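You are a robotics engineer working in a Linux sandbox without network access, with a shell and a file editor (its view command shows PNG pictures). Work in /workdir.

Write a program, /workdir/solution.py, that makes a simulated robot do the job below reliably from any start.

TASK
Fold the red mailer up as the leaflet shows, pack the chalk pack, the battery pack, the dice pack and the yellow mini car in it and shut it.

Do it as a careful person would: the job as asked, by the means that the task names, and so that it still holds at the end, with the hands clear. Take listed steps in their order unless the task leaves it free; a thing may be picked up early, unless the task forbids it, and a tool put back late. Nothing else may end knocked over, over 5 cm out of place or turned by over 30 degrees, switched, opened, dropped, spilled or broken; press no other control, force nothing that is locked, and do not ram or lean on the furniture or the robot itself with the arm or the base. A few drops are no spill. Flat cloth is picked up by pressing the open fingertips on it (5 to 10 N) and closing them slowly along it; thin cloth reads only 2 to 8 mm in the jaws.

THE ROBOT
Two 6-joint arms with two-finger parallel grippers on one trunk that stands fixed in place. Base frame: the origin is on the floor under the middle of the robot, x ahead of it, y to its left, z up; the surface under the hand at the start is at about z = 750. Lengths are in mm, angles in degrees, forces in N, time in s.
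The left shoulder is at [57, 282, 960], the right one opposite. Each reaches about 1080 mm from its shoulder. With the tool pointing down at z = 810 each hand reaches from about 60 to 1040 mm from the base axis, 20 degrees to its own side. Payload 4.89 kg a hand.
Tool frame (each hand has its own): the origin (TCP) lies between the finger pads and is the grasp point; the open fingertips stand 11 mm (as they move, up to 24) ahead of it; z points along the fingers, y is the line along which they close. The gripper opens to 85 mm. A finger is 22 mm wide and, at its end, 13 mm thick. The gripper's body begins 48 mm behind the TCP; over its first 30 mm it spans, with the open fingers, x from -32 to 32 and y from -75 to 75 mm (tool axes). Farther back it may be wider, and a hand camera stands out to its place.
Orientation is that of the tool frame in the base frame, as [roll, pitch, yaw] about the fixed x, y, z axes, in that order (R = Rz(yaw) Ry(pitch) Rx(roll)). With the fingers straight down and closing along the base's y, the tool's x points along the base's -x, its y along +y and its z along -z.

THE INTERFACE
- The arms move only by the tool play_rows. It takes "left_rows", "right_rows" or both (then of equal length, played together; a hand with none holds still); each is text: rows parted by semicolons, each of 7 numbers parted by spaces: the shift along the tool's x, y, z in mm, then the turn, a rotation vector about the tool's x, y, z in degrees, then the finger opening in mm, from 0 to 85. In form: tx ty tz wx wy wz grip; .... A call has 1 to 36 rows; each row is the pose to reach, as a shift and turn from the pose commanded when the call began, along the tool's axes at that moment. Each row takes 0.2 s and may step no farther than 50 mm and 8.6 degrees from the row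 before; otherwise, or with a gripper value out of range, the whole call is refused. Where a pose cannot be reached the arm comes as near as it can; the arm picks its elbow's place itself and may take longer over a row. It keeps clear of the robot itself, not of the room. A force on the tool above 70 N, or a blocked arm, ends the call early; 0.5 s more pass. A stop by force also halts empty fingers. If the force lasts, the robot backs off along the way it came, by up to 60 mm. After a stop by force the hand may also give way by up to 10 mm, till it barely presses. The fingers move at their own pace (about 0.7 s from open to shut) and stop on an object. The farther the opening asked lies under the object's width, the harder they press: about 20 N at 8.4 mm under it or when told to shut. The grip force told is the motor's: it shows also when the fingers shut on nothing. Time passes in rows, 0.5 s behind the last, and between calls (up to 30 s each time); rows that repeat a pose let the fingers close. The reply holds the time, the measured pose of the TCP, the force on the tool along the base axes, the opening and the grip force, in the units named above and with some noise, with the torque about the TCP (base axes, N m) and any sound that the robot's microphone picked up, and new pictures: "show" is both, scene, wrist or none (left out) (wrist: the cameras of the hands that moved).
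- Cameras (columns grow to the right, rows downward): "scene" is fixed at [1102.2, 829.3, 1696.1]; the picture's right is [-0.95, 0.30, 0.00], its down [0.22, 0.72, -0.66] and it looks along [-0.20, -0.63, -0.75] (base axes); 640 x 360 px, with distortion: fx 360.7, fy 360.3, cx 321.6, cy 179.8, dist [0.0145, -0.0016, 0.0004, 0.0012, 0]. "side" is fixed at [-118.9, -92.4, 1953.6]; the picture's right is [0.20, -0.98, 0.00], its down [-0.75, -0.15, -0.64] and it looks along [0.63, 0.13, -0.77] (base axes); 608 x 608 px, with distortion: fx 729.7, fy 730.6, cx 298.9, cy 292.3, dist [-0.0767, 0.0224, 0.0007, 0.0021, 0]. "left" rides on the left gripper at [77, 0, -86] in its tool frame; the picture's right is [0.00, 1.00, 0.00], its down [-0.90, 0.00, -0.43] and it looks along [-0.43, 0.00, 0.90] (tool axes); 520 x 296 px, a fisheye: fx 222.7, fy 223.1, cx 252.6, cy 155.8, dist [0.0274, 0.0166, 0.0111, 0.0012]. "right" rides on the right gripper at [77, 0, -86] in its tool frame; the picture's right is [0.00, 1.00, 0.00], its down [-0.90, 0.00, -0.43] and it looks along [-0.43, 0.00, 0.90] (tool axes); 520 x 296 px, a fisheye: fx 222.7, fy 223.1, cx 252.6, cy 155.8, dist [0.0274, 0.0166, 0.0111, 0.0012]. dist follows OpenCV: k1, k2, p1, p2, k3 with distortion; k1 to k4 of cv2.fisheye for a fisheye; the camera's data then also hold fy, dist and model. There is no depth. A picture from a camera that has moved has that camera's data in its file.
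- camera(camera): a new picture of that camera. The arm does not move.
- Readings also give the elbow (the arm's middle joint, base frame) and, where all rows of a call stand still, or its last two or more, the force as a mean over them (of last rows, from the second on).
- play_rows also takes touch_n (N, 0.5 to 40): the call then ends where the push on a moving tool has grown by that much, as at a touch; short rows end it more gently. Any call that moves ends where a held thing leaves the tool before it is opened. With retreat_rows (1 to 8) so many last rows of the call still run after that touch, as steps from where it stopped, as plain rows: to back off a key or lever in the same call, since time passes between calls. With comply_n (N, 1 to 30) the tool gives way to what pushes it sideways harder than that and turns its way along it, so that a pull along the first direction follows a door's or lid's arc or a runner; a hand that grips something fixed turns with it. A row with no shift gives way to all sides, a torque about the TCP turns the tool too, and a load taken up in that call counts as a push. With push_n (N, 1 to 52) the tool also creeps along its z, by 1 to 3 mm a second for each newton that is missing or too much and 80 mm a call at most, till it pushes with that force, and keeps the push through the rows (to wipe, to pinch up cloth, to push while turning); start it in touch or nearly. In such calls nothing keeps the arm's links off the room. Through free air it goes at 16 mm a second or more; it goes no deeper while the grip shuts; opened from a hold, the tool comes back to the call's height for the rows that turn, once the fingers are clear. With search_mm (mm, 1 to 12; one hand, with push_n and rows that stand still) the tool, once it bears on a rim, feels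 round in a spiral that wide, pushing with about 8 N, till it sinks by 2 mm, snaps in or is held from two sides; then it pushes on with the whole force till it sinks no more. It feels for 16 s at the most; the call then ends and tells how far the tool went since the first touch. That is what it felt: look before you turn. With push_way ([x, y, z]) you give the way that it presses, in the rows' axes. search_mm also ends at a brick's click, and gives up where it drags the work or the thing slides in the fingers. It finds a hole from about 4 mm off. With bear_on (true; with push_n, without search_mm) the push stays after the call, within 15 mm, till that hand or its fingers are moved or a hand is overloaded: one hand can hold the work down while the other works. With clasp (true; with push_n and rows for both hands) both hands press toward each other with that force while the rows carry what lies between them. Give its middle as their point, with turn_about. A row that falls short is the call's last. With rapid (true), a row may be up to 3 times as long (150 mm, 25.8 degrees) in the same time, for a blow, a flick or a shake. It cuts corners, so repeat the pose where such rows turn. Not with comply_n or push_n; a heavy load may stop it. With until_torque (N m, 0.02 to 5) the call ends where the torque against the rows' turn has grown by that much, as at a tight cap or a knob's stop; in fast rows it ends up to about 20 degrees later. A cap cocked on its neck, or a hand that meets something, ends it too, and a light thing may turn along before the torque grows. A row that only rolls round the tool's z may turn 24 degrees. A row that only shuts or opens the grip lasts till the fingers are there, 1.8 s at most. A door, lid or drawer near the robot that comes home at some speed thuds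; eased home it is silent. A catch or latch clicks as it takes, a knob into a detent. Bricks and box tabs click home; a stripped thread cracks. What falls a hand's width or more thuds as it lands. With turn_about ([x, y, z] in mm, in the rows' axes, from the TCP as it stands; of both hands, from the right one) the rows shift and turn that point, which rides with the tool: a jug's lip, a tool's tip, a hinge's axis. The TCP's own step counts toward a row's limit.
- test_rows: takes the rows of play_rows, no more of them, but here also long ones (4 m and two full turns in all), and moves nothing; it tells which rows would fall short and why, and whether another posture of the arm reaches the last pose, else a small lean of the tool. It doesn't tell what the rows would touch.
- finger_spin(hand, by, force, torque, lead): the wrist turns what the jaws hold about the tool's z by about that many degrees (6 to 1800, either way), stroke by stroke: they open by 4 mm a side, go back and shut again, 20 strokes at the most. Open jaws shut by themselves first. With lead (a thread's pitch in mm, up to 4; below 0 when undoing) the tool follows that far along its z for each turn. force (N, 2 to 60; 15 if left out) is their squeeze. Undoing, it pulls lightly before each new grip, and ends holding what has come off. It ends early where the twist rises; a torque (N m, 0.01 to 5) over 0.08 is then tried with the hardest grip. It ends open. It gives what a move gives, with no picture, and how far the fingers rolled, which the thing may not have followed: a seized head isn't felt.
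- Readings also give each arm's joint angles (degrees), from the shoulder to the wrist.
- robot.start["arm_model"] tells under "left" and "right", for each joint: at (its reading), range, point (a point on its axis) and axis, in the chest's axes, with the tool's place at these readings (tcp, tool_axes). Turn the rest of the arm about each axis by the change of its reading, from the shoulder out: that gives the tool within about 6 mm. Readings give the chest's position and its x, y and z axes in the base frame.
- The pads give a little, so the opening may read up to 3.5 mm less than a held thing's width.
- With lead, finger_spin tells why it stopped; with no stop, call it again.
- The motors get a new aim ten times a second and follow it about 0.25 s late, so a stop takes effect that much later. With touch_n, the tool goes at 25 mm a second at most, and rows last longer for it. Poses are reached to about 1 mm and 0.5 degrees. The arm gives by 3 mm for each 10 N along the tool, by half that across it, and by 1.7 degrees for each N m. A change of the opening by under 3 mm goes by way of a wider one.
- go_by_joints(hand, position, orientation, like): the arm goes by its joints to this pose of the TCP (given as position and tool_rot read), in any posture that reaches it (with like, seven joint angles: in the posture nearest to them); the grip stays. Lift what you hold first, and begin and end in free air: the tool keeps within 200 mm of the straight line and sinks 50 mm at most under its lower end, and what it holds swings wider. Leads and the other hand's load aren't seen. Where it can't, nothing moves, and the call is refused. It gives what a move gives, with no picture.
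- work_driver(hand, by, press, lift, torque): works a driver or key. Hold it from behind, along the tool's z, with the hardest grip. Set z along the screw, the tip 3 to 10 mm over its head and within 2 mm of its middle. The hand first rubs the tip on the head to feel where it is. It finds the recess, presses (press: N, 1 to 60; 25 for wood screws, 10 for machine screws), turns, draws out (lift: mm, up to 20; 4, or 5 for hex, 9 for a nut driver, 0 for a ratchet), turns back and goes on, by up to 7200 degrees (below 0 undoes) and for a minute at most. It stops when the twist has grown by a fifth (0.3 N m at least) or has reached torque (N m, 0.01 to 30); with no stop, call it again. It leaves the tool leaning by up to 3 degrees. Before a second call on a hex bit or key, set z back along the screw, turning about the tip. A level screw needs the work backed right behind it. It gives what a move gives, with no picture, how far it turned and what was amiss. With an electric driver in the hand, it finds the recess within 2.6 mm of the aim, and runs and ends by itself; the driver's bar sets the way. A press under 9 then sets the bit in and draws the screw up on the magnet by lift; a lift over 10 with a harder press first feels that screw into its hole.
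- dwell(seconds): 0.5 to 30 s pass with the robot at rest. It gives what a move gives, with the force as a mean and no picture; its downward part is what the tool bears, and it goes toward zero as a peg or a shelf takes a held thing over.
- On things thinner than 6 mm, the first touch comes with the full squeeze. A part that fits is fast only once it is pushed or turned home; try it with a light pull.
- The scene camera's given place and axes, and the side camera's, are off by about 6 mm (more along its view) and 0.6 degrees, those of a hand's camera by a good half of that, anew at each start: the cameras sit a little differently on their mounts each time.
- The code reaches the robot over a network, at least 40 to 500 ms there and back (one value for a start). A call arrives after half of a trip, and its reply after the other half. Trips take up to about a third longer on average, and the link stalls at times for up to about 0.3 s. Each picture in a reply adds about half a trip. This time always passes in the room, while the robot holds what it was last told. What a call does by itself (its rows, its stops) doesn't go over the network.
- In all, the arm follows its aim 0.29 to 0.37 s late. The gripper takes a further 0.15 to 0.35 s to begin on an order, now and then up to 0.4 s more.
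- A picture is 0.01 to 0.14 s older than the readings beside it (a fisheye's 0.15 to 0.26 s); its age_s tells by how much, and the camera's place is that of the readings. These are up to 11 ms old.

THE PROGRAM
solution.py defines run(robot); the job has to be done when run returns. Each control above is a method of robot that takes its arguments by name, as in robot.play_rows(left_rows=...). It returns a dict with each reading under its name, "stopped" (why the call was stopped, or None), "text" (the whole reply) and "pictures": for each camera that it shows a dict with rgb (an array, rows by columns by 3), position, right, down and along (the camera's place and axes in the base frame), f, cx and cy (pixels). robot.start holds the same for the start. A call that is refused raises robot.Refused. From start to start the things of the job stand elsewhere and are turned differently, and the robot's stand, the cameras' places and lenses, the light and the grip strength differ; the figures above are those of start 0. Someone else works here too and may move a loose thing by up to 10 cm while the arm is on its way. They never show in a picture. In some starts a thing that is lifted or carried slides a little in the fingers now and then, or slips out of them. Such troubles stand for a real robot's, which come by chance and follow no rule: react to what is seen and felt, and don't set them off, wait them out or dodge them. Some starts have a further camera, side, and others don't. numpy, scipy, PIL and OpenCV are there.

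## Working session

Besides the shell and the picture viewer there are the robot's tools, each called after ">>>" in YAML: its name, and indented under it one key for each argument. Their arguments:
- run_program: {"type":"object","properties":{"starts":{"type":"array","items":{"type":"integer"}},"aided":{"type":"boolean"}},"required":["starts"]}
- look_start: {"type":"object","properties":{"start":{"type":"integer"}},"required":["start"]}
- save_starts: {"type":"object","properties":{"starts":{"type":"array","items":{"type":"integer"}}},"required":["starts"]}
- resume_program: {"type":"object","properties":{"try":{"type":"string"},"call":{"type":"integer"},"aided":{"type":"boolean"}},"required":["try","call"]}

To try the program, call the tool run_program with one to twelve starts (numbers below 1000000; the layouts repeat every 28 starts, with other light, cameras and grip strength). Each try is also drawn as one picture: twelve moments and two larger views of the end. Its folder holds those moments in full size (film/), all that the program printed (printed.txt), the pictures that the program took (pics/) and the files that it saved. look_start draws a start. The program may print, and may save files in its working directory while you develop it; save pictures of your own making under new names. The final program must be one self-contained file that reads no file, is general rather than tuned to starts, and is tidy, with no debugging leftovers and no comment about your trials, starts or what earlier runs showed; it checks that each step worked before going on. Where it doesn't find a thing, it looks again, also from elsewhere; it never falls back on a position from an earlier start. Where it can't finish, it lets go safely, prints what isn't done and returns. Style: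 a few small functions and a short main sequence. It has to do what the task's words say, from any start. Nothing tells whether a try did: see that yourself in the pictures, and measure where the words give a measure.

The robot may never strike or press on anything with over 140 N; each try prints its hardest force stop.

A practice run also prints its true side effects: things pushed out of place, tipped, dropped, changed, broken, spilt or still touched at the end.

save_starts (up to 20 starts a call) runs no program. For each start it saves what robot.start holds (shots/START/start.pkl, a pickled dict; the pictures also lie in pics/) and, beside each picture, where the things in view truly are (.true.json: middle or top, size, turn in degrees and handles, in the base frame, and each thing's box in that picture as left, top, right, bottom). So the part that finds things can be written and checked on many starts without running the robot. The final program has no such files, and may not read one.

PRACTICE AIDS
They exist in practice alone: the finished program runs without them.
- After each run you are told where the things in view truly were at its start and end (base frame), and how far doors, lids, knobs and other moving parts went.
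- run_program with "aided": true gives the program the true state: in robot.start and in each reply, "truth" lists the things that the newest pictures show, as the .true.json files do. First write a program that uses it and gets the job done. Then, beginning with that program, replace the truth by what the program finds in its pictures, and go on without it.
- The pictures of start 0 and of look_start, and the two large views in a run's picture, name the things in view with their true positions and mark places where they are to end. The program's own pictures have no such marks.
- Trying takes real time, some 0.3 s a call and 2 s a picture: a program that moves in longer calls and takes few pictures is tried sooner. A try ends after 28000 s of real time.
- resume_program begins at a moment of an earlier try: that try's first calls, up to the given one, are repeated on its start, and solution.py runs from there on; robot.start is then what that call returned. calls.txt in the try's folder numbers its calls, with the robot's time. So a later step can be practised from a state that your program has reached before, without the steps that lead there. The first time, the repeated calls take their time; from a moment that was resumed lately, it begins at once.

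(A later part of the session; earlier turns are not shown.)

```bash
cd /workdir; ls; wc -l dev/*.py; cat dev/lib.py
```

```text
__pycache__
dev
geo.py
pics
runs
shots
solution.py
src
start0
summ.py
   22 dev/e1.py
   20 dev/e10.py
   13 dev/e11.py
   14 dev/e12.py
   18 dev/e13.py
    8 dev/e14.py
    3 dev/e15.py
   29 dev/e16.py
   14 dev/e17.py
    8 dev/e18.py
   27 dev/e19.py
   19 dev/e2.py
   17 dev/e3.py
   17 dev/e4.py
   21 dev/e5.py
   19 dev/e6.py
   19 dev/e7.py
   17 dev/e8.py
   17 dev/e9.py
   12 dev/kin.py
  367 dev/lib.py
   15 dev/maps.py
   31 dev/room0.py
   68 dev/s6.py
   19 dev/sheet.py
   14 dev/vis.py
  848 total
import re, numpy as np, cv2, pickle, time
from scipy.spatial.transform import Rotation as Rot
np.set_printoptions(precision=1,suppress=True,linewidth=200)
A=np.array
def unit(v): v=A(v,float); return v/np.linalg.norm(v)
def rot(axis,deg): return Rot.from_rotvec(unit(axis)*np.radians(deg)).as_matrix()
X,Y,Z=np.eye(3)
def axes(z,x):
    z=unit(z); x=unit(A(x,float)-np.dot(x,z)*z); return np.c_[x,np.cross(z,x),z]
class Pose:
    def __init__(s,p,R,g=None): s.p=A(p,float); s.R=A(R,float); s.g=g
class Bot:
    def __init__(s,robot):
        s.r=robot; s.last=robot.start; s.cmd={}; s.truth={}; s.fresh=set(); s.carrying=False; s.n=0
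        s.absorb(robot.start)
        for h in('left','right'):
            s.sync(h); s.cmd[h].g=float(np.clip(s.last[h+'_opening'],0,85))
    def absorb(s,rep):
        s.last={**s.last,**rep}
        for t in rep.get('truth') or []: s.truth[t['name']]=t; s.fresh.add(t['name'])
        return rep
    def meas(s,h): return Pose(s.last[h+'_position'],Rot.from_euler('xyz',s.last[h+'_tool_rot'],degrees=True).as_matrix())
    def sync(s,h):
        g=s.cmd[h].g if h in s.cmd else None
        m=s.meas(h); f=m.R.T@s.force(h)
        if np.linalg.norm(f)>2.5: m.p=m.p-m.R@(f*[.17,.17,.3])
        s.cmd[h]=m; s.cmd[h].g=g
    def force(s,h): return A(s.last[h+'_wrist_force'])
    def play(s,paths,mm=45,deg=8,hold=0,**kw):
        """paths: hand -> list of Pose (same length); interpolated."""
        hs=list(paths); cur={h:s.cmd[h] for h in hs}; rows=[]
        for i in range(len(paths[hs[0]])):
            n=1; seg={}
            for h in hs:
                a,b=cur[h],paths[h][i]
                b=Pose(b.p,b.R,a.g if b.g is None else b.g)
                w=Rot.from_matrix(a.R.T@b.R).as_rotvec()
                n=max(n,int(np.ceil(np.linalg.norm(b.p-a.p)/mm)),int(np.ceil(np.degrees(np.linalg.norm(w))/deg)))
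                seg[h]=(a,b,w); cur[h]=b
            for k in range(1,n+1):
                t=k/n
                rows.append({h:Pose(a.p+t*(b.p-a.p),a.R@Rot.from_rotvec(t*w).as_matrix(),a.g+t*(b.g-a.g)) for h,(a,b,w) in seg.items()})
        rows+=[rows[-1]]*hold
        show=kw.pop('show',None)
        while rows:
            n=1
            while n<min(36,len(rows)) and all(Rot.from_matrix(s.cmd[h].R.T@rows[n][h].R).magnitude()<2.6 for h in hs): n+=1
            chunk,rows=rows[:n],rows[n:]; a=dict(kw)
            if 'way' in a: a['push_way']=[float(v) for v in s.cmd[hs[0]].R.T@unit(a.pop('way'))]
            for h in hs:
                c=s.cmd[h]
                a[h+'_rows']='; '.join(' '.join('%.2f'%v for v in[*(c.R.T@(r[h].p-c.p)),*Rot.from_matrix(c.R.T@r[h].R).as_rotvec(degrees=True),np.clip(r[h].g,0,85)]) for r in chunk)
            if show and not rows: a['show']=show
            rep=s.absorb(s.r.play_rows(**a)); s.n+=1
            for h in hs: s.cmd[h]=chunk[-1][h]
            if rep['stopped'] or 'push_n' in kw:
                for h in hs: s.sync(h)
            if rep['stopped'] and 'held thing left' in rep['stopped'] and not s.carrying:
                k=int(re.search(r'row (\d+)',rep['stopped']).group(1))-1; print('   (left)')
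                rest=chunk[k:]+rows
                return s.play({h:[r[h] for r in rest] for h in hs},show=show,**kw)
            if rep['stopped']:
                if 'touch_n' not in kw: raise RuntimeError(rep['stopped'])
                break
        for l in rep['text'].split('\n'):
            if not l.startswith(('time_s','left_','right_','chest','stops so','hardest')) and 'joints allow' not in l and 'changed by as much' not in l: print('   |',l[:300])
        return rep
    def go(s,h,*poses,**kw): return s.play({h:list(poses)},**kw)
    def grip(s,h,g,**kw):
        c=s.cmd[h]; return s.go(h,Pose(c.p,c.R,g),**kw)
    def fine(s,h,P,n=2,**kw):
        s.go(h,P,**kw)
        for i in range(n):
            if np.linalg.norm(s.meas(h).p-P.p)<0.4: break
            s.sync(h); s.go(h,P,hold=1)
    def cam(s,name):
        rep=s.absorb(s.r.camera(camera=name)); return rep['pictures'][name]
    def angles(s,tag=''):
        if tag in('','top','rest','over'): return
        m=s.truth['red mailer']; print(tag,' '.join('%s=%.0f'%(''.join(w[0] for w in k[11:].split()),t['now']) for k,t in sorted(s.truth.items()) if 'now' in t and k in s.fresh), *m['centre'],m['yaw'],m['tilt'])
class Frame:
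    def __init__(s,c,yaw): s.c=A(c,float); s.yaw=yaw; s.R=rot(Z,yaw)
    def P(s,p,R,g=None): return Pose(s.c+s.R@A(p,float),s.R@R,g)
    def tip(s,p,R,g=None,off=(0,0,24)): return s.P(A(p,float)-R@A(off,float),R,g)
    def loc(s,p): return s.R.T@(A(p,float)-s.c)
def truth_frame(b):
    t=b.truth['red mailer']; return Frame([*t['centre'][:2],750],t['yaw'])
def save(name,o): pickle.dump(o,open(name+'.pkl','wb'))

def st(b,F,tag,h='left',off=(0,0,24)):
    m=b.meas(h); print(tag,h[0],'tip',F.loc(m.p+m.R@off),'F',F.R.T@b.force(h),'g',b.last[h+'_opening'],b.last[h+'_grasp_force'],'t',b.last['time_s'])
def ang(b,tag,*cams):
    b.fresh=set()
    for c in cams or ['scene']: b.cam(c)
    b.angles(tag)

def ahead(g): return np.sqrt(57**2-(g/2-6)**2)-32.7
def cs(a): return np.cos(np.radians(a))
def sn(a): return np.sin(np.radians(a))
def leaning(o,deg,x): return axes(-Z*cs(deg)-unit(o)*sn(deg),x)
def pad(F,p,o,lean,g,cam,back=0):
    """outer finger: point `back` behind its pad's end at p"""
    R=leaning(o,lean,cam); out=unit(o)*cs(lean)-Z*sn(lean)
    return F.P(A(p,float)-R[:,2]*ahead(g)-out*(g/2+back),R,g)
def padtip(b,F,h,o):
    m=b.meas(h); g=b.last[h+'_opening']; y=m.R[:,1]*np.sign(m.R[:,1]@(F.R@o))
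    return F.loc(m.p+m.R[:,2]*ahead(min(g,85))+y*g/2)
def sp(b,F,h,o,tag):
    if tag not in('table','edge','top','over'): print(tag,'pad',padtip(b,F,h,o),'F',F.R.T@b.force(h),'g',b.last[h+'_opening'],'t',b.last['time_s'])
def holder(F,x,y,az,lean,z,g=50,flip=1):
    o=A([cs(az),sn(az),0]); R=leaning(o,lean,o*flip)
    return F.P(A([x,y,z+3+11*sn(lean)])-R[:,2]*ahead(g),R,g)
def hold(b,F,h,x,y,az,lean,g=50,flip=1,N=40):
    b.go(h,holder(F,x,y,az,lean,130,g,flip),holder(F,x,y,az,lean,5,g,flip))
    b.go(h,b.cmd[h],hold=7,push_n=N,bear_on=True,way=-Z); st(b,F,'hold',h,(0,0,ahead(g)))
def bite1(b,F,h,edge,o,r,cam,top=36,N=7,comp=2.5,grow=0):
    edge=A(edge,float); o=unit(o)
    P=lambda p,l=2.5: pad(F,p,o,l,85,cam)
    b.go(h,P(edge+7*o+Z*90),P(edge+7*o+Z*15),P(edge+6*o+Z*4))
    b.go(h,b.cmd[h],hold=5,push_n=4); sp(b,F,h,o,'table')
    m=b.meas(h); b.go(h,Pose(m.p-F.R@o*2,m.R))
    b.go(h,b.cmd[h],hold=6,push_n=N,way=-F.R@o); sp(b,F,h,o,'edge')
    c=b.cmd[h]; up=lambda z,d: Pose(c.p+Z*z-F.R@o*d,c.R)
    b.go(h,up(1,comp/2),up(4,comp),*[up(r*sn(a)+2,comp+grow*a+r*(1-cs(a))) for a in np.linspace(0,top,8)[1:]]); sp(b,F,h,o,'top')
    return padtip(b,F,h,o)
def lift(b,h,z):
    c=b.meas(h)
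    if b.go(h,Pose(c.p+Z*z,c.R))['stopped']: b.go(h,Pose(c.p+Z*z,c.R))
def polar(F,H,o,cam,g,back=0):
    def f(a,r,l,side=0):
        p=A(H,float)+(unit(o)*cs(a)+Z*sn(a))*r+side*np.cross(Z,o)
        return pad(F,p,o,l,g,cam,back)
    return f
def tframe(b):
    t=b.truth['red mailer']; return Frame([*t['centre'][:2],750],t['yaw'])

def drag(b,h,F,G,N=15,at=(0,-8),cam=-Y):
    R=axes(-Z,cam); p=A([*at,3.])
    T=lambda F,z: F.P(p+Z*(z+11),R,85)
    b.go(h,T(F,130),T(F,4)); b.go(h,b.cmd[h],hold=6,push_n=N); st(b,F,'press',h,(0,0,11))
    c=b.cmd[h]; z=c.p[2]-T(F,0).p[2]; dy=(G.yaw-F.yaw+180)%360-180
    n=int(max(abs(dy)/4,np.linalg.norm(G.c-F.c)/10))+1
    b.go(h,*[T(Frame(F.c+(G.c-F.c)*k/n,F.yaw+dy*k/n),z) for k in range(1,n+1)]); st(b,G,'dragged',h,(0,0,11)); print(b.last[h+'_wrist_torque'])
    lift(b,h,8); lift(b,h,120)

def pry(b,F,h,edge,o,r,cam,top,l0=2.5,l1=2.5,comp=2.5,grow=0,N=6,leave=True):
    edge=A(edge,float); o=unit(o)
    P=lambda p,l=l0: pad(F,p,o,l,85,cam)
    b.go(h,P(edge+8*o+Z*70),P(edge+8*o+Z*15),P(edge+7*o+Z*(4+13*sn(l0))))
    b.go(h,b.cmd[h],hold=5,push_n=4,way=-Z); sp(b,F,h,o,'table')
    m=b.meas(h); b.go(h,Pose(m.p-F.R@o*2,m.R))
    b.go(h,b.cmd[h],hold=6,push_n=N,way=-F.R@o); sp(b,F,h,o,'edge')
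    c=b.cmd[h]; p0=F.loc(c.p+c.R[:,2]*ahead(85)+c.R[:,1]*np.sign(c.R[:,1]@(F.R@o))*42.5); H=p0-o*r
    at=lambda a,d: P(H+Z*2+(o*cs(a)+Z*sn(a))*(r-d),l0+(l1-l0)*min(1,a/30))
    b.go(h,P(p0+Z-o*comp/2),*[at(a,min(13,comp+grow*a)) for a in np.linspace(100/r,top,2+int(top/6))]); sp(b,F,h,o,'top'); ang(b,'top')
    if leave:
        b.go(h,*[at(a,min(13,comp+grow*a)) for a in np.arange(top,top*.4,-8)],at(top*.4,-15),at(top*.4,-25),P(edge+15*o+Z*(r*sn(top*.5)+25))); ang(b,'rest')
def carry(b,h,F,G,th,x=0,cam=X):
    e=-Y*cs(th)+Z*sn(th); R=axes(-e,cam)
    T=lambda F,r,g,z=0: F.P(A([x,-56.6,1.5+z])+e*(r+ahead(g)),R,g)
    b.go(h,T(F,130,24),T(F,70,24),T(F,30,24)); b.go(h,T(F,30,0),hold=2); print('pinch',b.last[h+'_opening'],b.last[h+'_grasp_force'],b.force(h))
    dy=(G.yaw-F.yaw+180)%360-180; n=int(max(abs(dy)/2.5,np.linalg.norm(G.c-F.c)/8))+1
    b.go(h,*[T(Frame(F.c+(G.c-F.c)*k,F.yaw+dy*k),30,0,2) for k in (1-np.cos(np.linspace(0,np.pi,n+1)))/2],T(G,30,0))
    b.go(h,T(G,30,24),hold=2); b.go(h,T(G,70,24),T(G,130,24))
def rest(b,h):
    c=b.cmd[h]; b.go(h,Pose([*c.p[:2],max(c.p[2],1000)],c.R),Pose([480,380 if h=='left' else -250,1050],axes(-Z,-X)))
def unhold(b,h):
    lift(b,h,8); c=b.cmd[h]; b.go(h,Pose(c.p-c.R[:,2]*130,c.R))

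def now(b,n): return b.truth['red mailer '+n]['now']
def scoop(b,F,h,edge,o,r,cam,top,leave=True,l1=30):
    edge=A(edge,float); o=unit(o); H=edge-o*r
    P=lambda p,l=15: pad(F,p,o,l,85,cam)
    b.go(h,P(edge+10*o+Z*60),P(edge+9*o+Z*6))
    b.go(h,b.cmd[h],hold=5,push_n=3,way=-Z); sp(b,F,h,o,'table')
    def at(a,d=0):
        z=r*np.radians(a)
        return P(H+Z*2+(o*cs(a)+Z*sn(a))*(r-d-np.interp(z,[0,5,15,30,50],[3,5,8,11,13])),np.interp(z,[0,15],[15,l1]))
    b.go(h,at(0,-6),at(0),*[at(a) for a in np.linspace(250/r,top,2+int(top/7))]); sp(b,F,h,o,'top'); ang(b,'top')
    if leave:
        b.go(h,*[at(a) for a in np.arange(top,top*.3,-8)],at(top*.3,-25),at(top*.3,-35),P(edge+20*o+Z*(r*sn(top*.5)+25))); ang(b,'rest')

def HAND(s): return 'right' if s>0 else 'left'
def tipP(F,p,R,g): return F.P(A(p,float)-R[:,2]*ahead(g),R,g)
def press(b,F,h,p,R,N=40,g=0):
    p=A([*p,3.]); b.go(h,tipP(F,p-R[:,2]*170,R,g),tipP(F,p+Z*7,R,g))
    b.go(h,b.cmd[h],hold=7,push_n=N,bear_on=True,way=-Z); st(b,F,'hold',h,(0,0,ahead(g)))
def hold_side(b,F,s,y=-13): press(b,F,HAND(s),(55*s,y),leaning(s*X,10,s*X))
def away(b,F,s):
    h=HAND(s); c=b.cmd[h]; b.go(h,tipP(F,[230*s,-60,190],c.R.copy() if 0 else F.R.T@c.R,c.g))
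def front_over(b,F,top=158,T=20):
    press(b,F,'left',(-50,22),leaning(-X,20,-Y))
    h='right'; P=polar(F,[45,-56.6,0],-Y,X,0,-11); L=lambda a: min(42,max(0,42-(a-80)*.6))
    b.go(h,P(45,200,42),P(32,100,42),P(25,50,42))
    b.go(h,*[P(a,46,L(a)) for a in (*range(40,top,12),top)]); sp(b,F,h,-Y,'over'); ang(b,'over')
    b.r.dwell(seconds=T)
    b.go(h,*[P(a,46,L(a)) for a in (145,135,120,105,90,72)],P(70,130,42)); ang(b,'rest')
def ear(b,F,s,e,top=155,T=15):
    h=HAND(s); R=rot(X,10)@leaning(s*X,40,-Y); H=A([100*s,56.6*e,17])
    def P(a,r=34):
        d=s*X*cs(a)-e*Y*sn(a); n=e*Y*cs(a)+s*X*sn(a)
        return tipP(F,H+d*r+n*13,R,0)
    up=lambda p,k: Pose(p.p-p.R[:,2]*k,p.R,p.g)
    b.go(h,up(P(-40),120),P(-40),*[P(a) for a in (*range(-25,top,15),top)]); st(b,F,'ear',h); ang(b,'ear','scene','side')
    b.r.dwell(seconds=T)
    b.go(h,*[P(a) for a in (*range(top-15,60,-15),60)],up(P(60),120)); ang(b,'rest','scene','side')

def ear(b,F,s,e,top=150,T=5):
    h=HAND(s); R=rot(X,10)@leaning(s*X,40,-Y); H=A([100*s,56.6*e,14])
    def P(a,r=34):
        d=s*X*cs(a)-e*Y*sn(a); n=e*Y*cs(a)+s*X*sn(a)
        return tipP(F,H+d*r+n*13,R,0)
    Q=lambda x,y,z: tipP(F,[s*x,e*y,z],R,0)
    b.go(h,Q(215,60,110),Q(195,115,70),Q(137,112,14),Q(137,75,14),*[P(a) for a in (*range(45,top,15),top)],mm=25); st(b,F,'ear',h)
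    b.r.dwell(seconds=T)
    b.go(h,*[P(a) for a in (*range(top-15,60,-15),60)],Q(215,30,110)); ang(b,'rest',h,'scene','side')
def roll(b,F,s):
    h=HAND(s); o=s*X
    M=lambda x,z,l,g: tipP(F,[s*x,0,z],leaning(o,l,-Y),g)
    b.go(h,M(260,110,45,35),M(225,45,45,35),M(165,75,45,35),M(125,80,45,35),mm=20); st(b,F,'r1',h); ang(b,'r1','scene','side')
    b.go(h,M(100,68,42,35),M(92,55,38,35),mm=8); st(b,F,'r2',h); ang(b,'r2','scene','side')
    b.go(h,M(90,40,20,35),M(90,25,5,30),mm=8); st(b,F,'r3',h); ang(b,'r3','scene','side')
    b.go(h,M(94,22,0,20),M(97,22,0,14),M(99,22,0,8),M(99.5,22,0,0),hold=4); st(b,F,'r4',h); ang(b,'r4','scene','side')
    b.go(h,M(99,22,0,25),hold=2); b.go(h,M(99,100,0,25),M(200,150,20,25)); ang(b,'r5',h,'scene','side')

ALL=('scene','side')
def roll(b,F,s):
    h=HAND(s); o=s*X
    M=lambda x,z,l,g: tipP(F,[s*x,0,z],leaning(o,l,-Y),g)
    b.go(h,M(260,110,45,35),M(225,45,45,35),M(165,75,45,35),M(125,80,45,35),mm=20)
    b.go(h,M(100,68,42,35),M(92,55,38,35),M(90,40,20,35),M(90,25,5,30),M(92,16,0,26),M(95,8,0,20),mm=8); st(b,F,'a',h); ang(b,'a',*ALL)
    b.go(h,M(97,8,0,14),M(99,8,0,8),M(99.5,8,0,0),hold=8); st(b,F,'b',h); ang(b,'b',*ALL)
    if b.last[h+'_opening']>10:
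        b.go(h,M(101,8,0,0),M(103,8,0,0),hold=4); st(b,F,'c',h); ang(b,'c',*ALL); b.go(h,M(99,8,0,0))
    b.go(h,M(99,8,0,25),hold=2); b.go(h,M(99,100,0,25),M(200,150,20,25)); ang(b,'r5',h,*ALL)
def step2(b,F,G):
    hold(b,F,'right',40,10,50,30)
    pry(b,F,'left',[-40,-115.1,0],-Y,58.5,X,30)
    F=tframe(b); scoop(b,F,'left',[-40,-115.1,0],-Y,58.5,X,95)
    unhold(b,'right'); ang(b,'free'); F=tframe(b)
    hold(b,F,'left',30,-30,-90,42)
    h='right'; o=Y; cam=X
    pry(b,F,h,[117,211,0],o,157,cam,28,grow=.12)
    F=tframe(b); scoop(b,F,h,[117,212.5,0],o,156,cam,60); assert now(b,'back wall')>10
    F=tframe(b)
    P=polar(F,[117,56.6,0],o,cam,0,-11); L=lambda a: max(0,42-(a-80)*.6)
    b.go(h,P(30,200,15),P(8,180,15))
    b.go(h,P(8,150,15),P(20,143,25),P(35,138,30),P(50,136,35),P(65,134,40),P(80,132,42),P(82,120,42,50),P(85,80,42,50),P(88,48,38,50),mm=20)
    b.go(h,*[P(a,46,L(a),50) for a in (100,110,120,130,140,150,158,164,170)]); sp(b,F,h,o,'over'); ang(b,'over')
    b.r.dwell(seconds=15)
    b.go(h,*[P(a,46,L(a),50) for a in (160,150,140,130,120,110,100,90,80,72)],P(65,100,45,50),P(60,170,30,50)); ang(b,'rest')
    unhold(b,'left'); rest(b,'right'); ang(b,'free',*ALL)
    F=tframe(b)
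    carry(b,'left',F,G,now(b,'front wall'),-35,X); ang(b,'dragged',*ALL)
    F=tframe(b)
    b.go('left',tipP(F,[-120,-60,220],leaning(-X,20,-Y),0))
    front_over(b,F,top=164,T=10); unhold(b,'left'); ang(b,'free',*ALL)
def side(b,s):
    F=tframe(b); h=HAND(s)
    hold_side(b,F,-s); ear(b,F,s,-1); ear(b,F,s,1)
    F=tframe(b); pry(b,F,h,[225.5*s,0,0],X*s,122,-Y,28,grow=.12)
    F=tframe(b); scoop(b,F,h,[225.5*s,0,0],X*s,122,-Y,90)
    roll(b,F,s); unhold(b,HAND(-s)); away(b,F,-s); ang(b,'free',*ALL)

def pry(b,F,h,edge,o,r,cam,top,comp=4.2,grow=0):
    edge=A(edge,float); o=unit(o); ow=F.R@o
    P=lambda p: pad(F,p,o,2.5,85,cam)
    b.go(h,P(edge+8*o+Z*70),P(edge+8*o+Z*15),P(edge+7*o+Z*4.5))
    b.go(h,b.cmd[h],hold=5,push_n=4,way=-Z); c=b.cmd[h]
    b.go(h,*[Pose(c.p-ow*k,c.R) for k in range(2,20,2)],touch_n=7); c=b.cmd[h]; e=padtip(b,F,h,o)
    at=lambda a,d: Pose(c.p+Z*(2+r*sn(a))-ow*(d+r*(1-cs(a))),c.R)
    b.go(h,Pose(c.p-ow*comp,c.R),Pose(c.p-ow*comp+Z,c.R),*[at(a,comp+grow*a) for a in np.linspace(100/r,top,2+int(top/6))]); print('edge %.1f z %.1f'%((e-edge)@o,e[2]),end=' '); sp(b,F,h,o,'nip')
    b.go(h,*[at(a,comp+grow*a) for a in np.arange(top,top*.4,-8)],at(top*.4,-15),at(top*.4,-25),P(edge+15*o+Z*(r*sn(top*.5)+25))); ang(b,'rest')

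def roll(b,F,s):
    h=HAND(s); o=s*X
    M=lambda x,z,l,g: tipP(F,[s*x,0,z],leaning(o,l,-Y),g)
    b.go(h,M(260,110,45,35),M(225,45,45,35),M(165,75,45,35),M(125,80,45,35),mm=20)
    b.go(h,M(100,68,42,35),M(92,55,38,35),M(90,40,20,35),M(88,22,5,36),M(88,6,0,36),mm=8); st(b,F,'a',h); ang(b,'a',*ALL)
    b.go(h,*[M(105.5-g/2,6+(36-g)*.15,0,g) for g in range(33,8,-3)],M(100,10,0,0),hold=6); st(b,F,'b',h); ang(b,'b',*ALL)
    b.go(h,M(100,8,0,0),M(100,6,0,0),M(100,4,0,0),hold=2); st(b,F,'c',h); ang(b,'c',*ALL)
    b.go(h,M(100,5,0,25),hold=3); b.go(h,M(100,72,0,25)); b.go(h,M(100,72,0,0),hold=3); b.go(h,M(100,65,0,0))
    b.go(h,b.cmd[h],hold=8,push_n=15); st(b,F,'top',h)
    b.go(h,M(100,100,0,0),M(200,150,20,25)); ang(b,'r5',h,*ALL)

LOG=open('log.txt','w')
def print(*a,**k):
    import builtins; builtins.print(*a,**k,file=LOG,flush=True)
def pry(b,F,h,edge,o,r,cam,top,grow=0):
    edge=A(edge,float); o=unit(o); ow=F.R@o
    P=lambda p: pad(F,p,o,2.5,85,cam)
    b.go(h,P(edge+8*o+Z*70),P(edge+8*o+Z*15))
    for k in range(4):
        b.go(h,P(edge+8*o+Z*12),P(edge+7*o+Z*4.5))
        b.go(h,b.cmd[h],hold=5,push_n=4,way=-Z); c=b.cmd[h]
        b.go(h,*[Pose(c.p-ow*k,c.R) for k in range(2,20,2)],touch_n=7); c=b.cmd[h]; e=padtip(b,F,h,o)
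        at=lambda a,d: Pose(c.p+Z*(2+r*sn(a))-ow*(d+r*(1-cs(a))),c.R)
        comp=4; s=''
        for i in range(3):
            b.go(h,Pose(c.p-ow*comp,c.R),hold=1); f=b.force(h)@ow; s+=' %.1f'%f
            if f>9.5: break
            comp+=np.clip((11.5-f)/2.5,1,3)
        b.go(h,Pose(c.p-ow*comp+Z,c.R),at(100/r,comp),at(250/r,comp+.3),at(400/r,comp+.6)); f=b.force(h)@ow
        print('edge %.1f z %.1f comp %.1f'%((e-edge)@o,e[2],comp),s,'lift %.1f'%f)
        if f>3.5: break
        b.go(h,at(400/r,-8))
    b.go(h,*[at(a,comp+grow*a) for a in np.linspace(650/r,top,2+int(top/7))]); sp(b,F,h,o,'nip')
    b.go(h,*[at(a,comp+grow*a) for a in np.arange(top,top*.4,-8)],at(top*.4,-15),at(top*.4,-25),P(edge+15*o+Z*(r*sn(top*.5)+25))); ang(b,'nipped')
def roll(b,F,s):
    h=HAND(s); o=s*X
    M=lambda x,z,l,g: tipP(F,[s*x,0,z],leaning(o,l,-Y),g)
    b.go(h,M(260,110,45,35),M(225,45,45,35),M(165,75,45,35),M(125,80,45,35),mm=20)
    b.go(h,M(100,68,42,35),M(92,55,38,35),M(90,40,20,35),M(88,22,5,36),M(88,6,0,36),mm=8); st(b,F,'a',h)
    b.go(h,*[M(105.5-g/2,6+(36-g)*.15,0,g) for g in range(33,8,-3)],M(100,10,0,0),hold=6); st(b,F,'b',h); ang(b,'b',*ALL)
    b.go(h,M(100,8,0,22),hold=3); b.go(h,M(100,72,0,22)); b.go(h,M(100,72,0,0),hold=3); b.go(h,M(100,65,0,0))
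    b.go(h,b.cmd[h],hold=8,push_n=20); st(b,F,'top',h)
    b.go(h,M(100,100,0,0),M(200,150,20,25))

def pry(b,F,h,edge,o,r,cam,top,grow=0):
    edge=A(edge,float); o=unit(o); ow=F.R@o
    P=lambda p: pad(F,p,o,2.5,85,cam)
    b.go(h,P(edge+8*o+Z*70),P(edge+8*o+Z*15))
    for k in range(4):
        b.go(h,P(edge+8*o+Z*12),P(edge+7*o+Z*4.5))
        b.go(h,b.cmd[h],hold=5,push_n=4,way=-Z); c=b.cmd[h]
        b.go(h,*[Pose(c.p-ow*k,c.R) for k in range(2,20,2)],touch_n=7); c=b.cmd[h]; e=padtip(b,F,h,o)
        at=lambda a,d: Pose(c.p+Z*(2+r*sn(a))-ow*(d+r*(1-cs(a))),c.R)
        comp=4; s=''
        for i in range(3):
            b.go(h,Pose(c.p-ow*comp,c.R),hold=1); f=b.force(h)@ow; s+=' %.1f'%f
            if f>9.5: break
            comp+=np.clip((11.5-f)/2.5,1,3)
        b.go(h,Pose(c.p-ow*comp+Z,c.R),*[at(a,comp+grow*a) for a in np.linspace(100/r,top,2+int(top/6))]); f=b.force(h)@ow
        print('edge %.1f z %.1f comp %.1f'%((e-edge)@o,e[2],comp),s,'lift %.1f'%f)
        b.go(h,*[at(a,comp+grow*a) for a in np.arange(top,top*.4,-8)],at(top*.4,-15),at(top*.4,-25),P(edge+15*o+Z*(r*sn(top*.5)+25)))
        if f>2.2: break
    ang(b,'nipped')

TR=open('trace.txt','w'); _abs=Bot.absorb
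def _absorb(s,rep):
    if 'time_s' in rep and 'left_wrist_force' in rep:
        TR.write('%.1f L %s %s R %s %s %s\n'%(rep['time_s'],A(rep['left_position']),A(rep['left_wrist_force']),A(rep['right_position']),A(rep['right_wrist_force']),rep.get('stopped') or '')); TR.flush()
    return _abs(s,rep)
Bot.absorb=_absorb
def hold(b,F,h,x,y,az,lean,g=0):
    o=A([cs(az),sn(az),0]); R=leaning(o,lean,o); p=A([x,y,3+11*sn(lean)])
    b.go(h,tipP(F,p+Z*130,R,g),tipP(F,p+Z*5,R,g))
    b.go(h,b.cmd[h],hold=7,push_n=40,bear_on=True,way=-Z); st(b,F,'hold',h,(0,0,ahead(g)))
def pry(b,F,h,edge,o,r,cam,top,grow=0):
    edge=A(edge,float); o=unit(o); ow=F.R@o; top=36; r={58.5:58.5,157:97,122:57}[r]
    P=lambda p: pad(F,p,o,2.5,85,cam)
    b.go(h,P(edge+8*o+Z*70),P(edge+8*o+Z*15))
    for k in range(4):
        b.go(h,P(edge+8*o+Z*12),P(edge+7*o+Z*4.5))
        b.go(h,b.cmd[h],hold=5,push_n=4,way=-Z); c=b.cmd[h]
        b.go(h,*[Pose(c.p-ow*k,c.R) for k in range(2,24,2)],touch_n=7); c=b.cmd[h]; e=padtip(b,F,h,o)
        at=lambda a,d: Pose(c.p+Z*(2+r*sn(a))-ow*(d+r*(1-cs(a))),c.R)
        comp=6; s=''
        for i in range(3):
            b.go(h,Pose(c.p-ow*comp,c.R),hold=1); f=b.force(h)@ow; s+=' %.1f'%f
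            if f>13: break
            comp+=np.clip((15.5-f)/2.2,1,4)
        b.go(h,*[at(a,comp) for a in np.linspace(200/r,top,7)]); f=b.force(h)@ow
        print('edge %.1f z %.1f comp %.1f'%((e-edge)@o,e[2],comp),s,'lift %.1f %.1f'%(f,b.force(h)[2])); ang(b,'lifted')
        b.go(h,*[at(a,comp*a/top) for a in np.arange(top,top*.4,-8)],at(top*.4,-15),at(top*.4,-25),P(edge+15*o+Z*(r*sn(top*.5)+25)))
        if f>1.2: break
    ang(b,'nipped')
```

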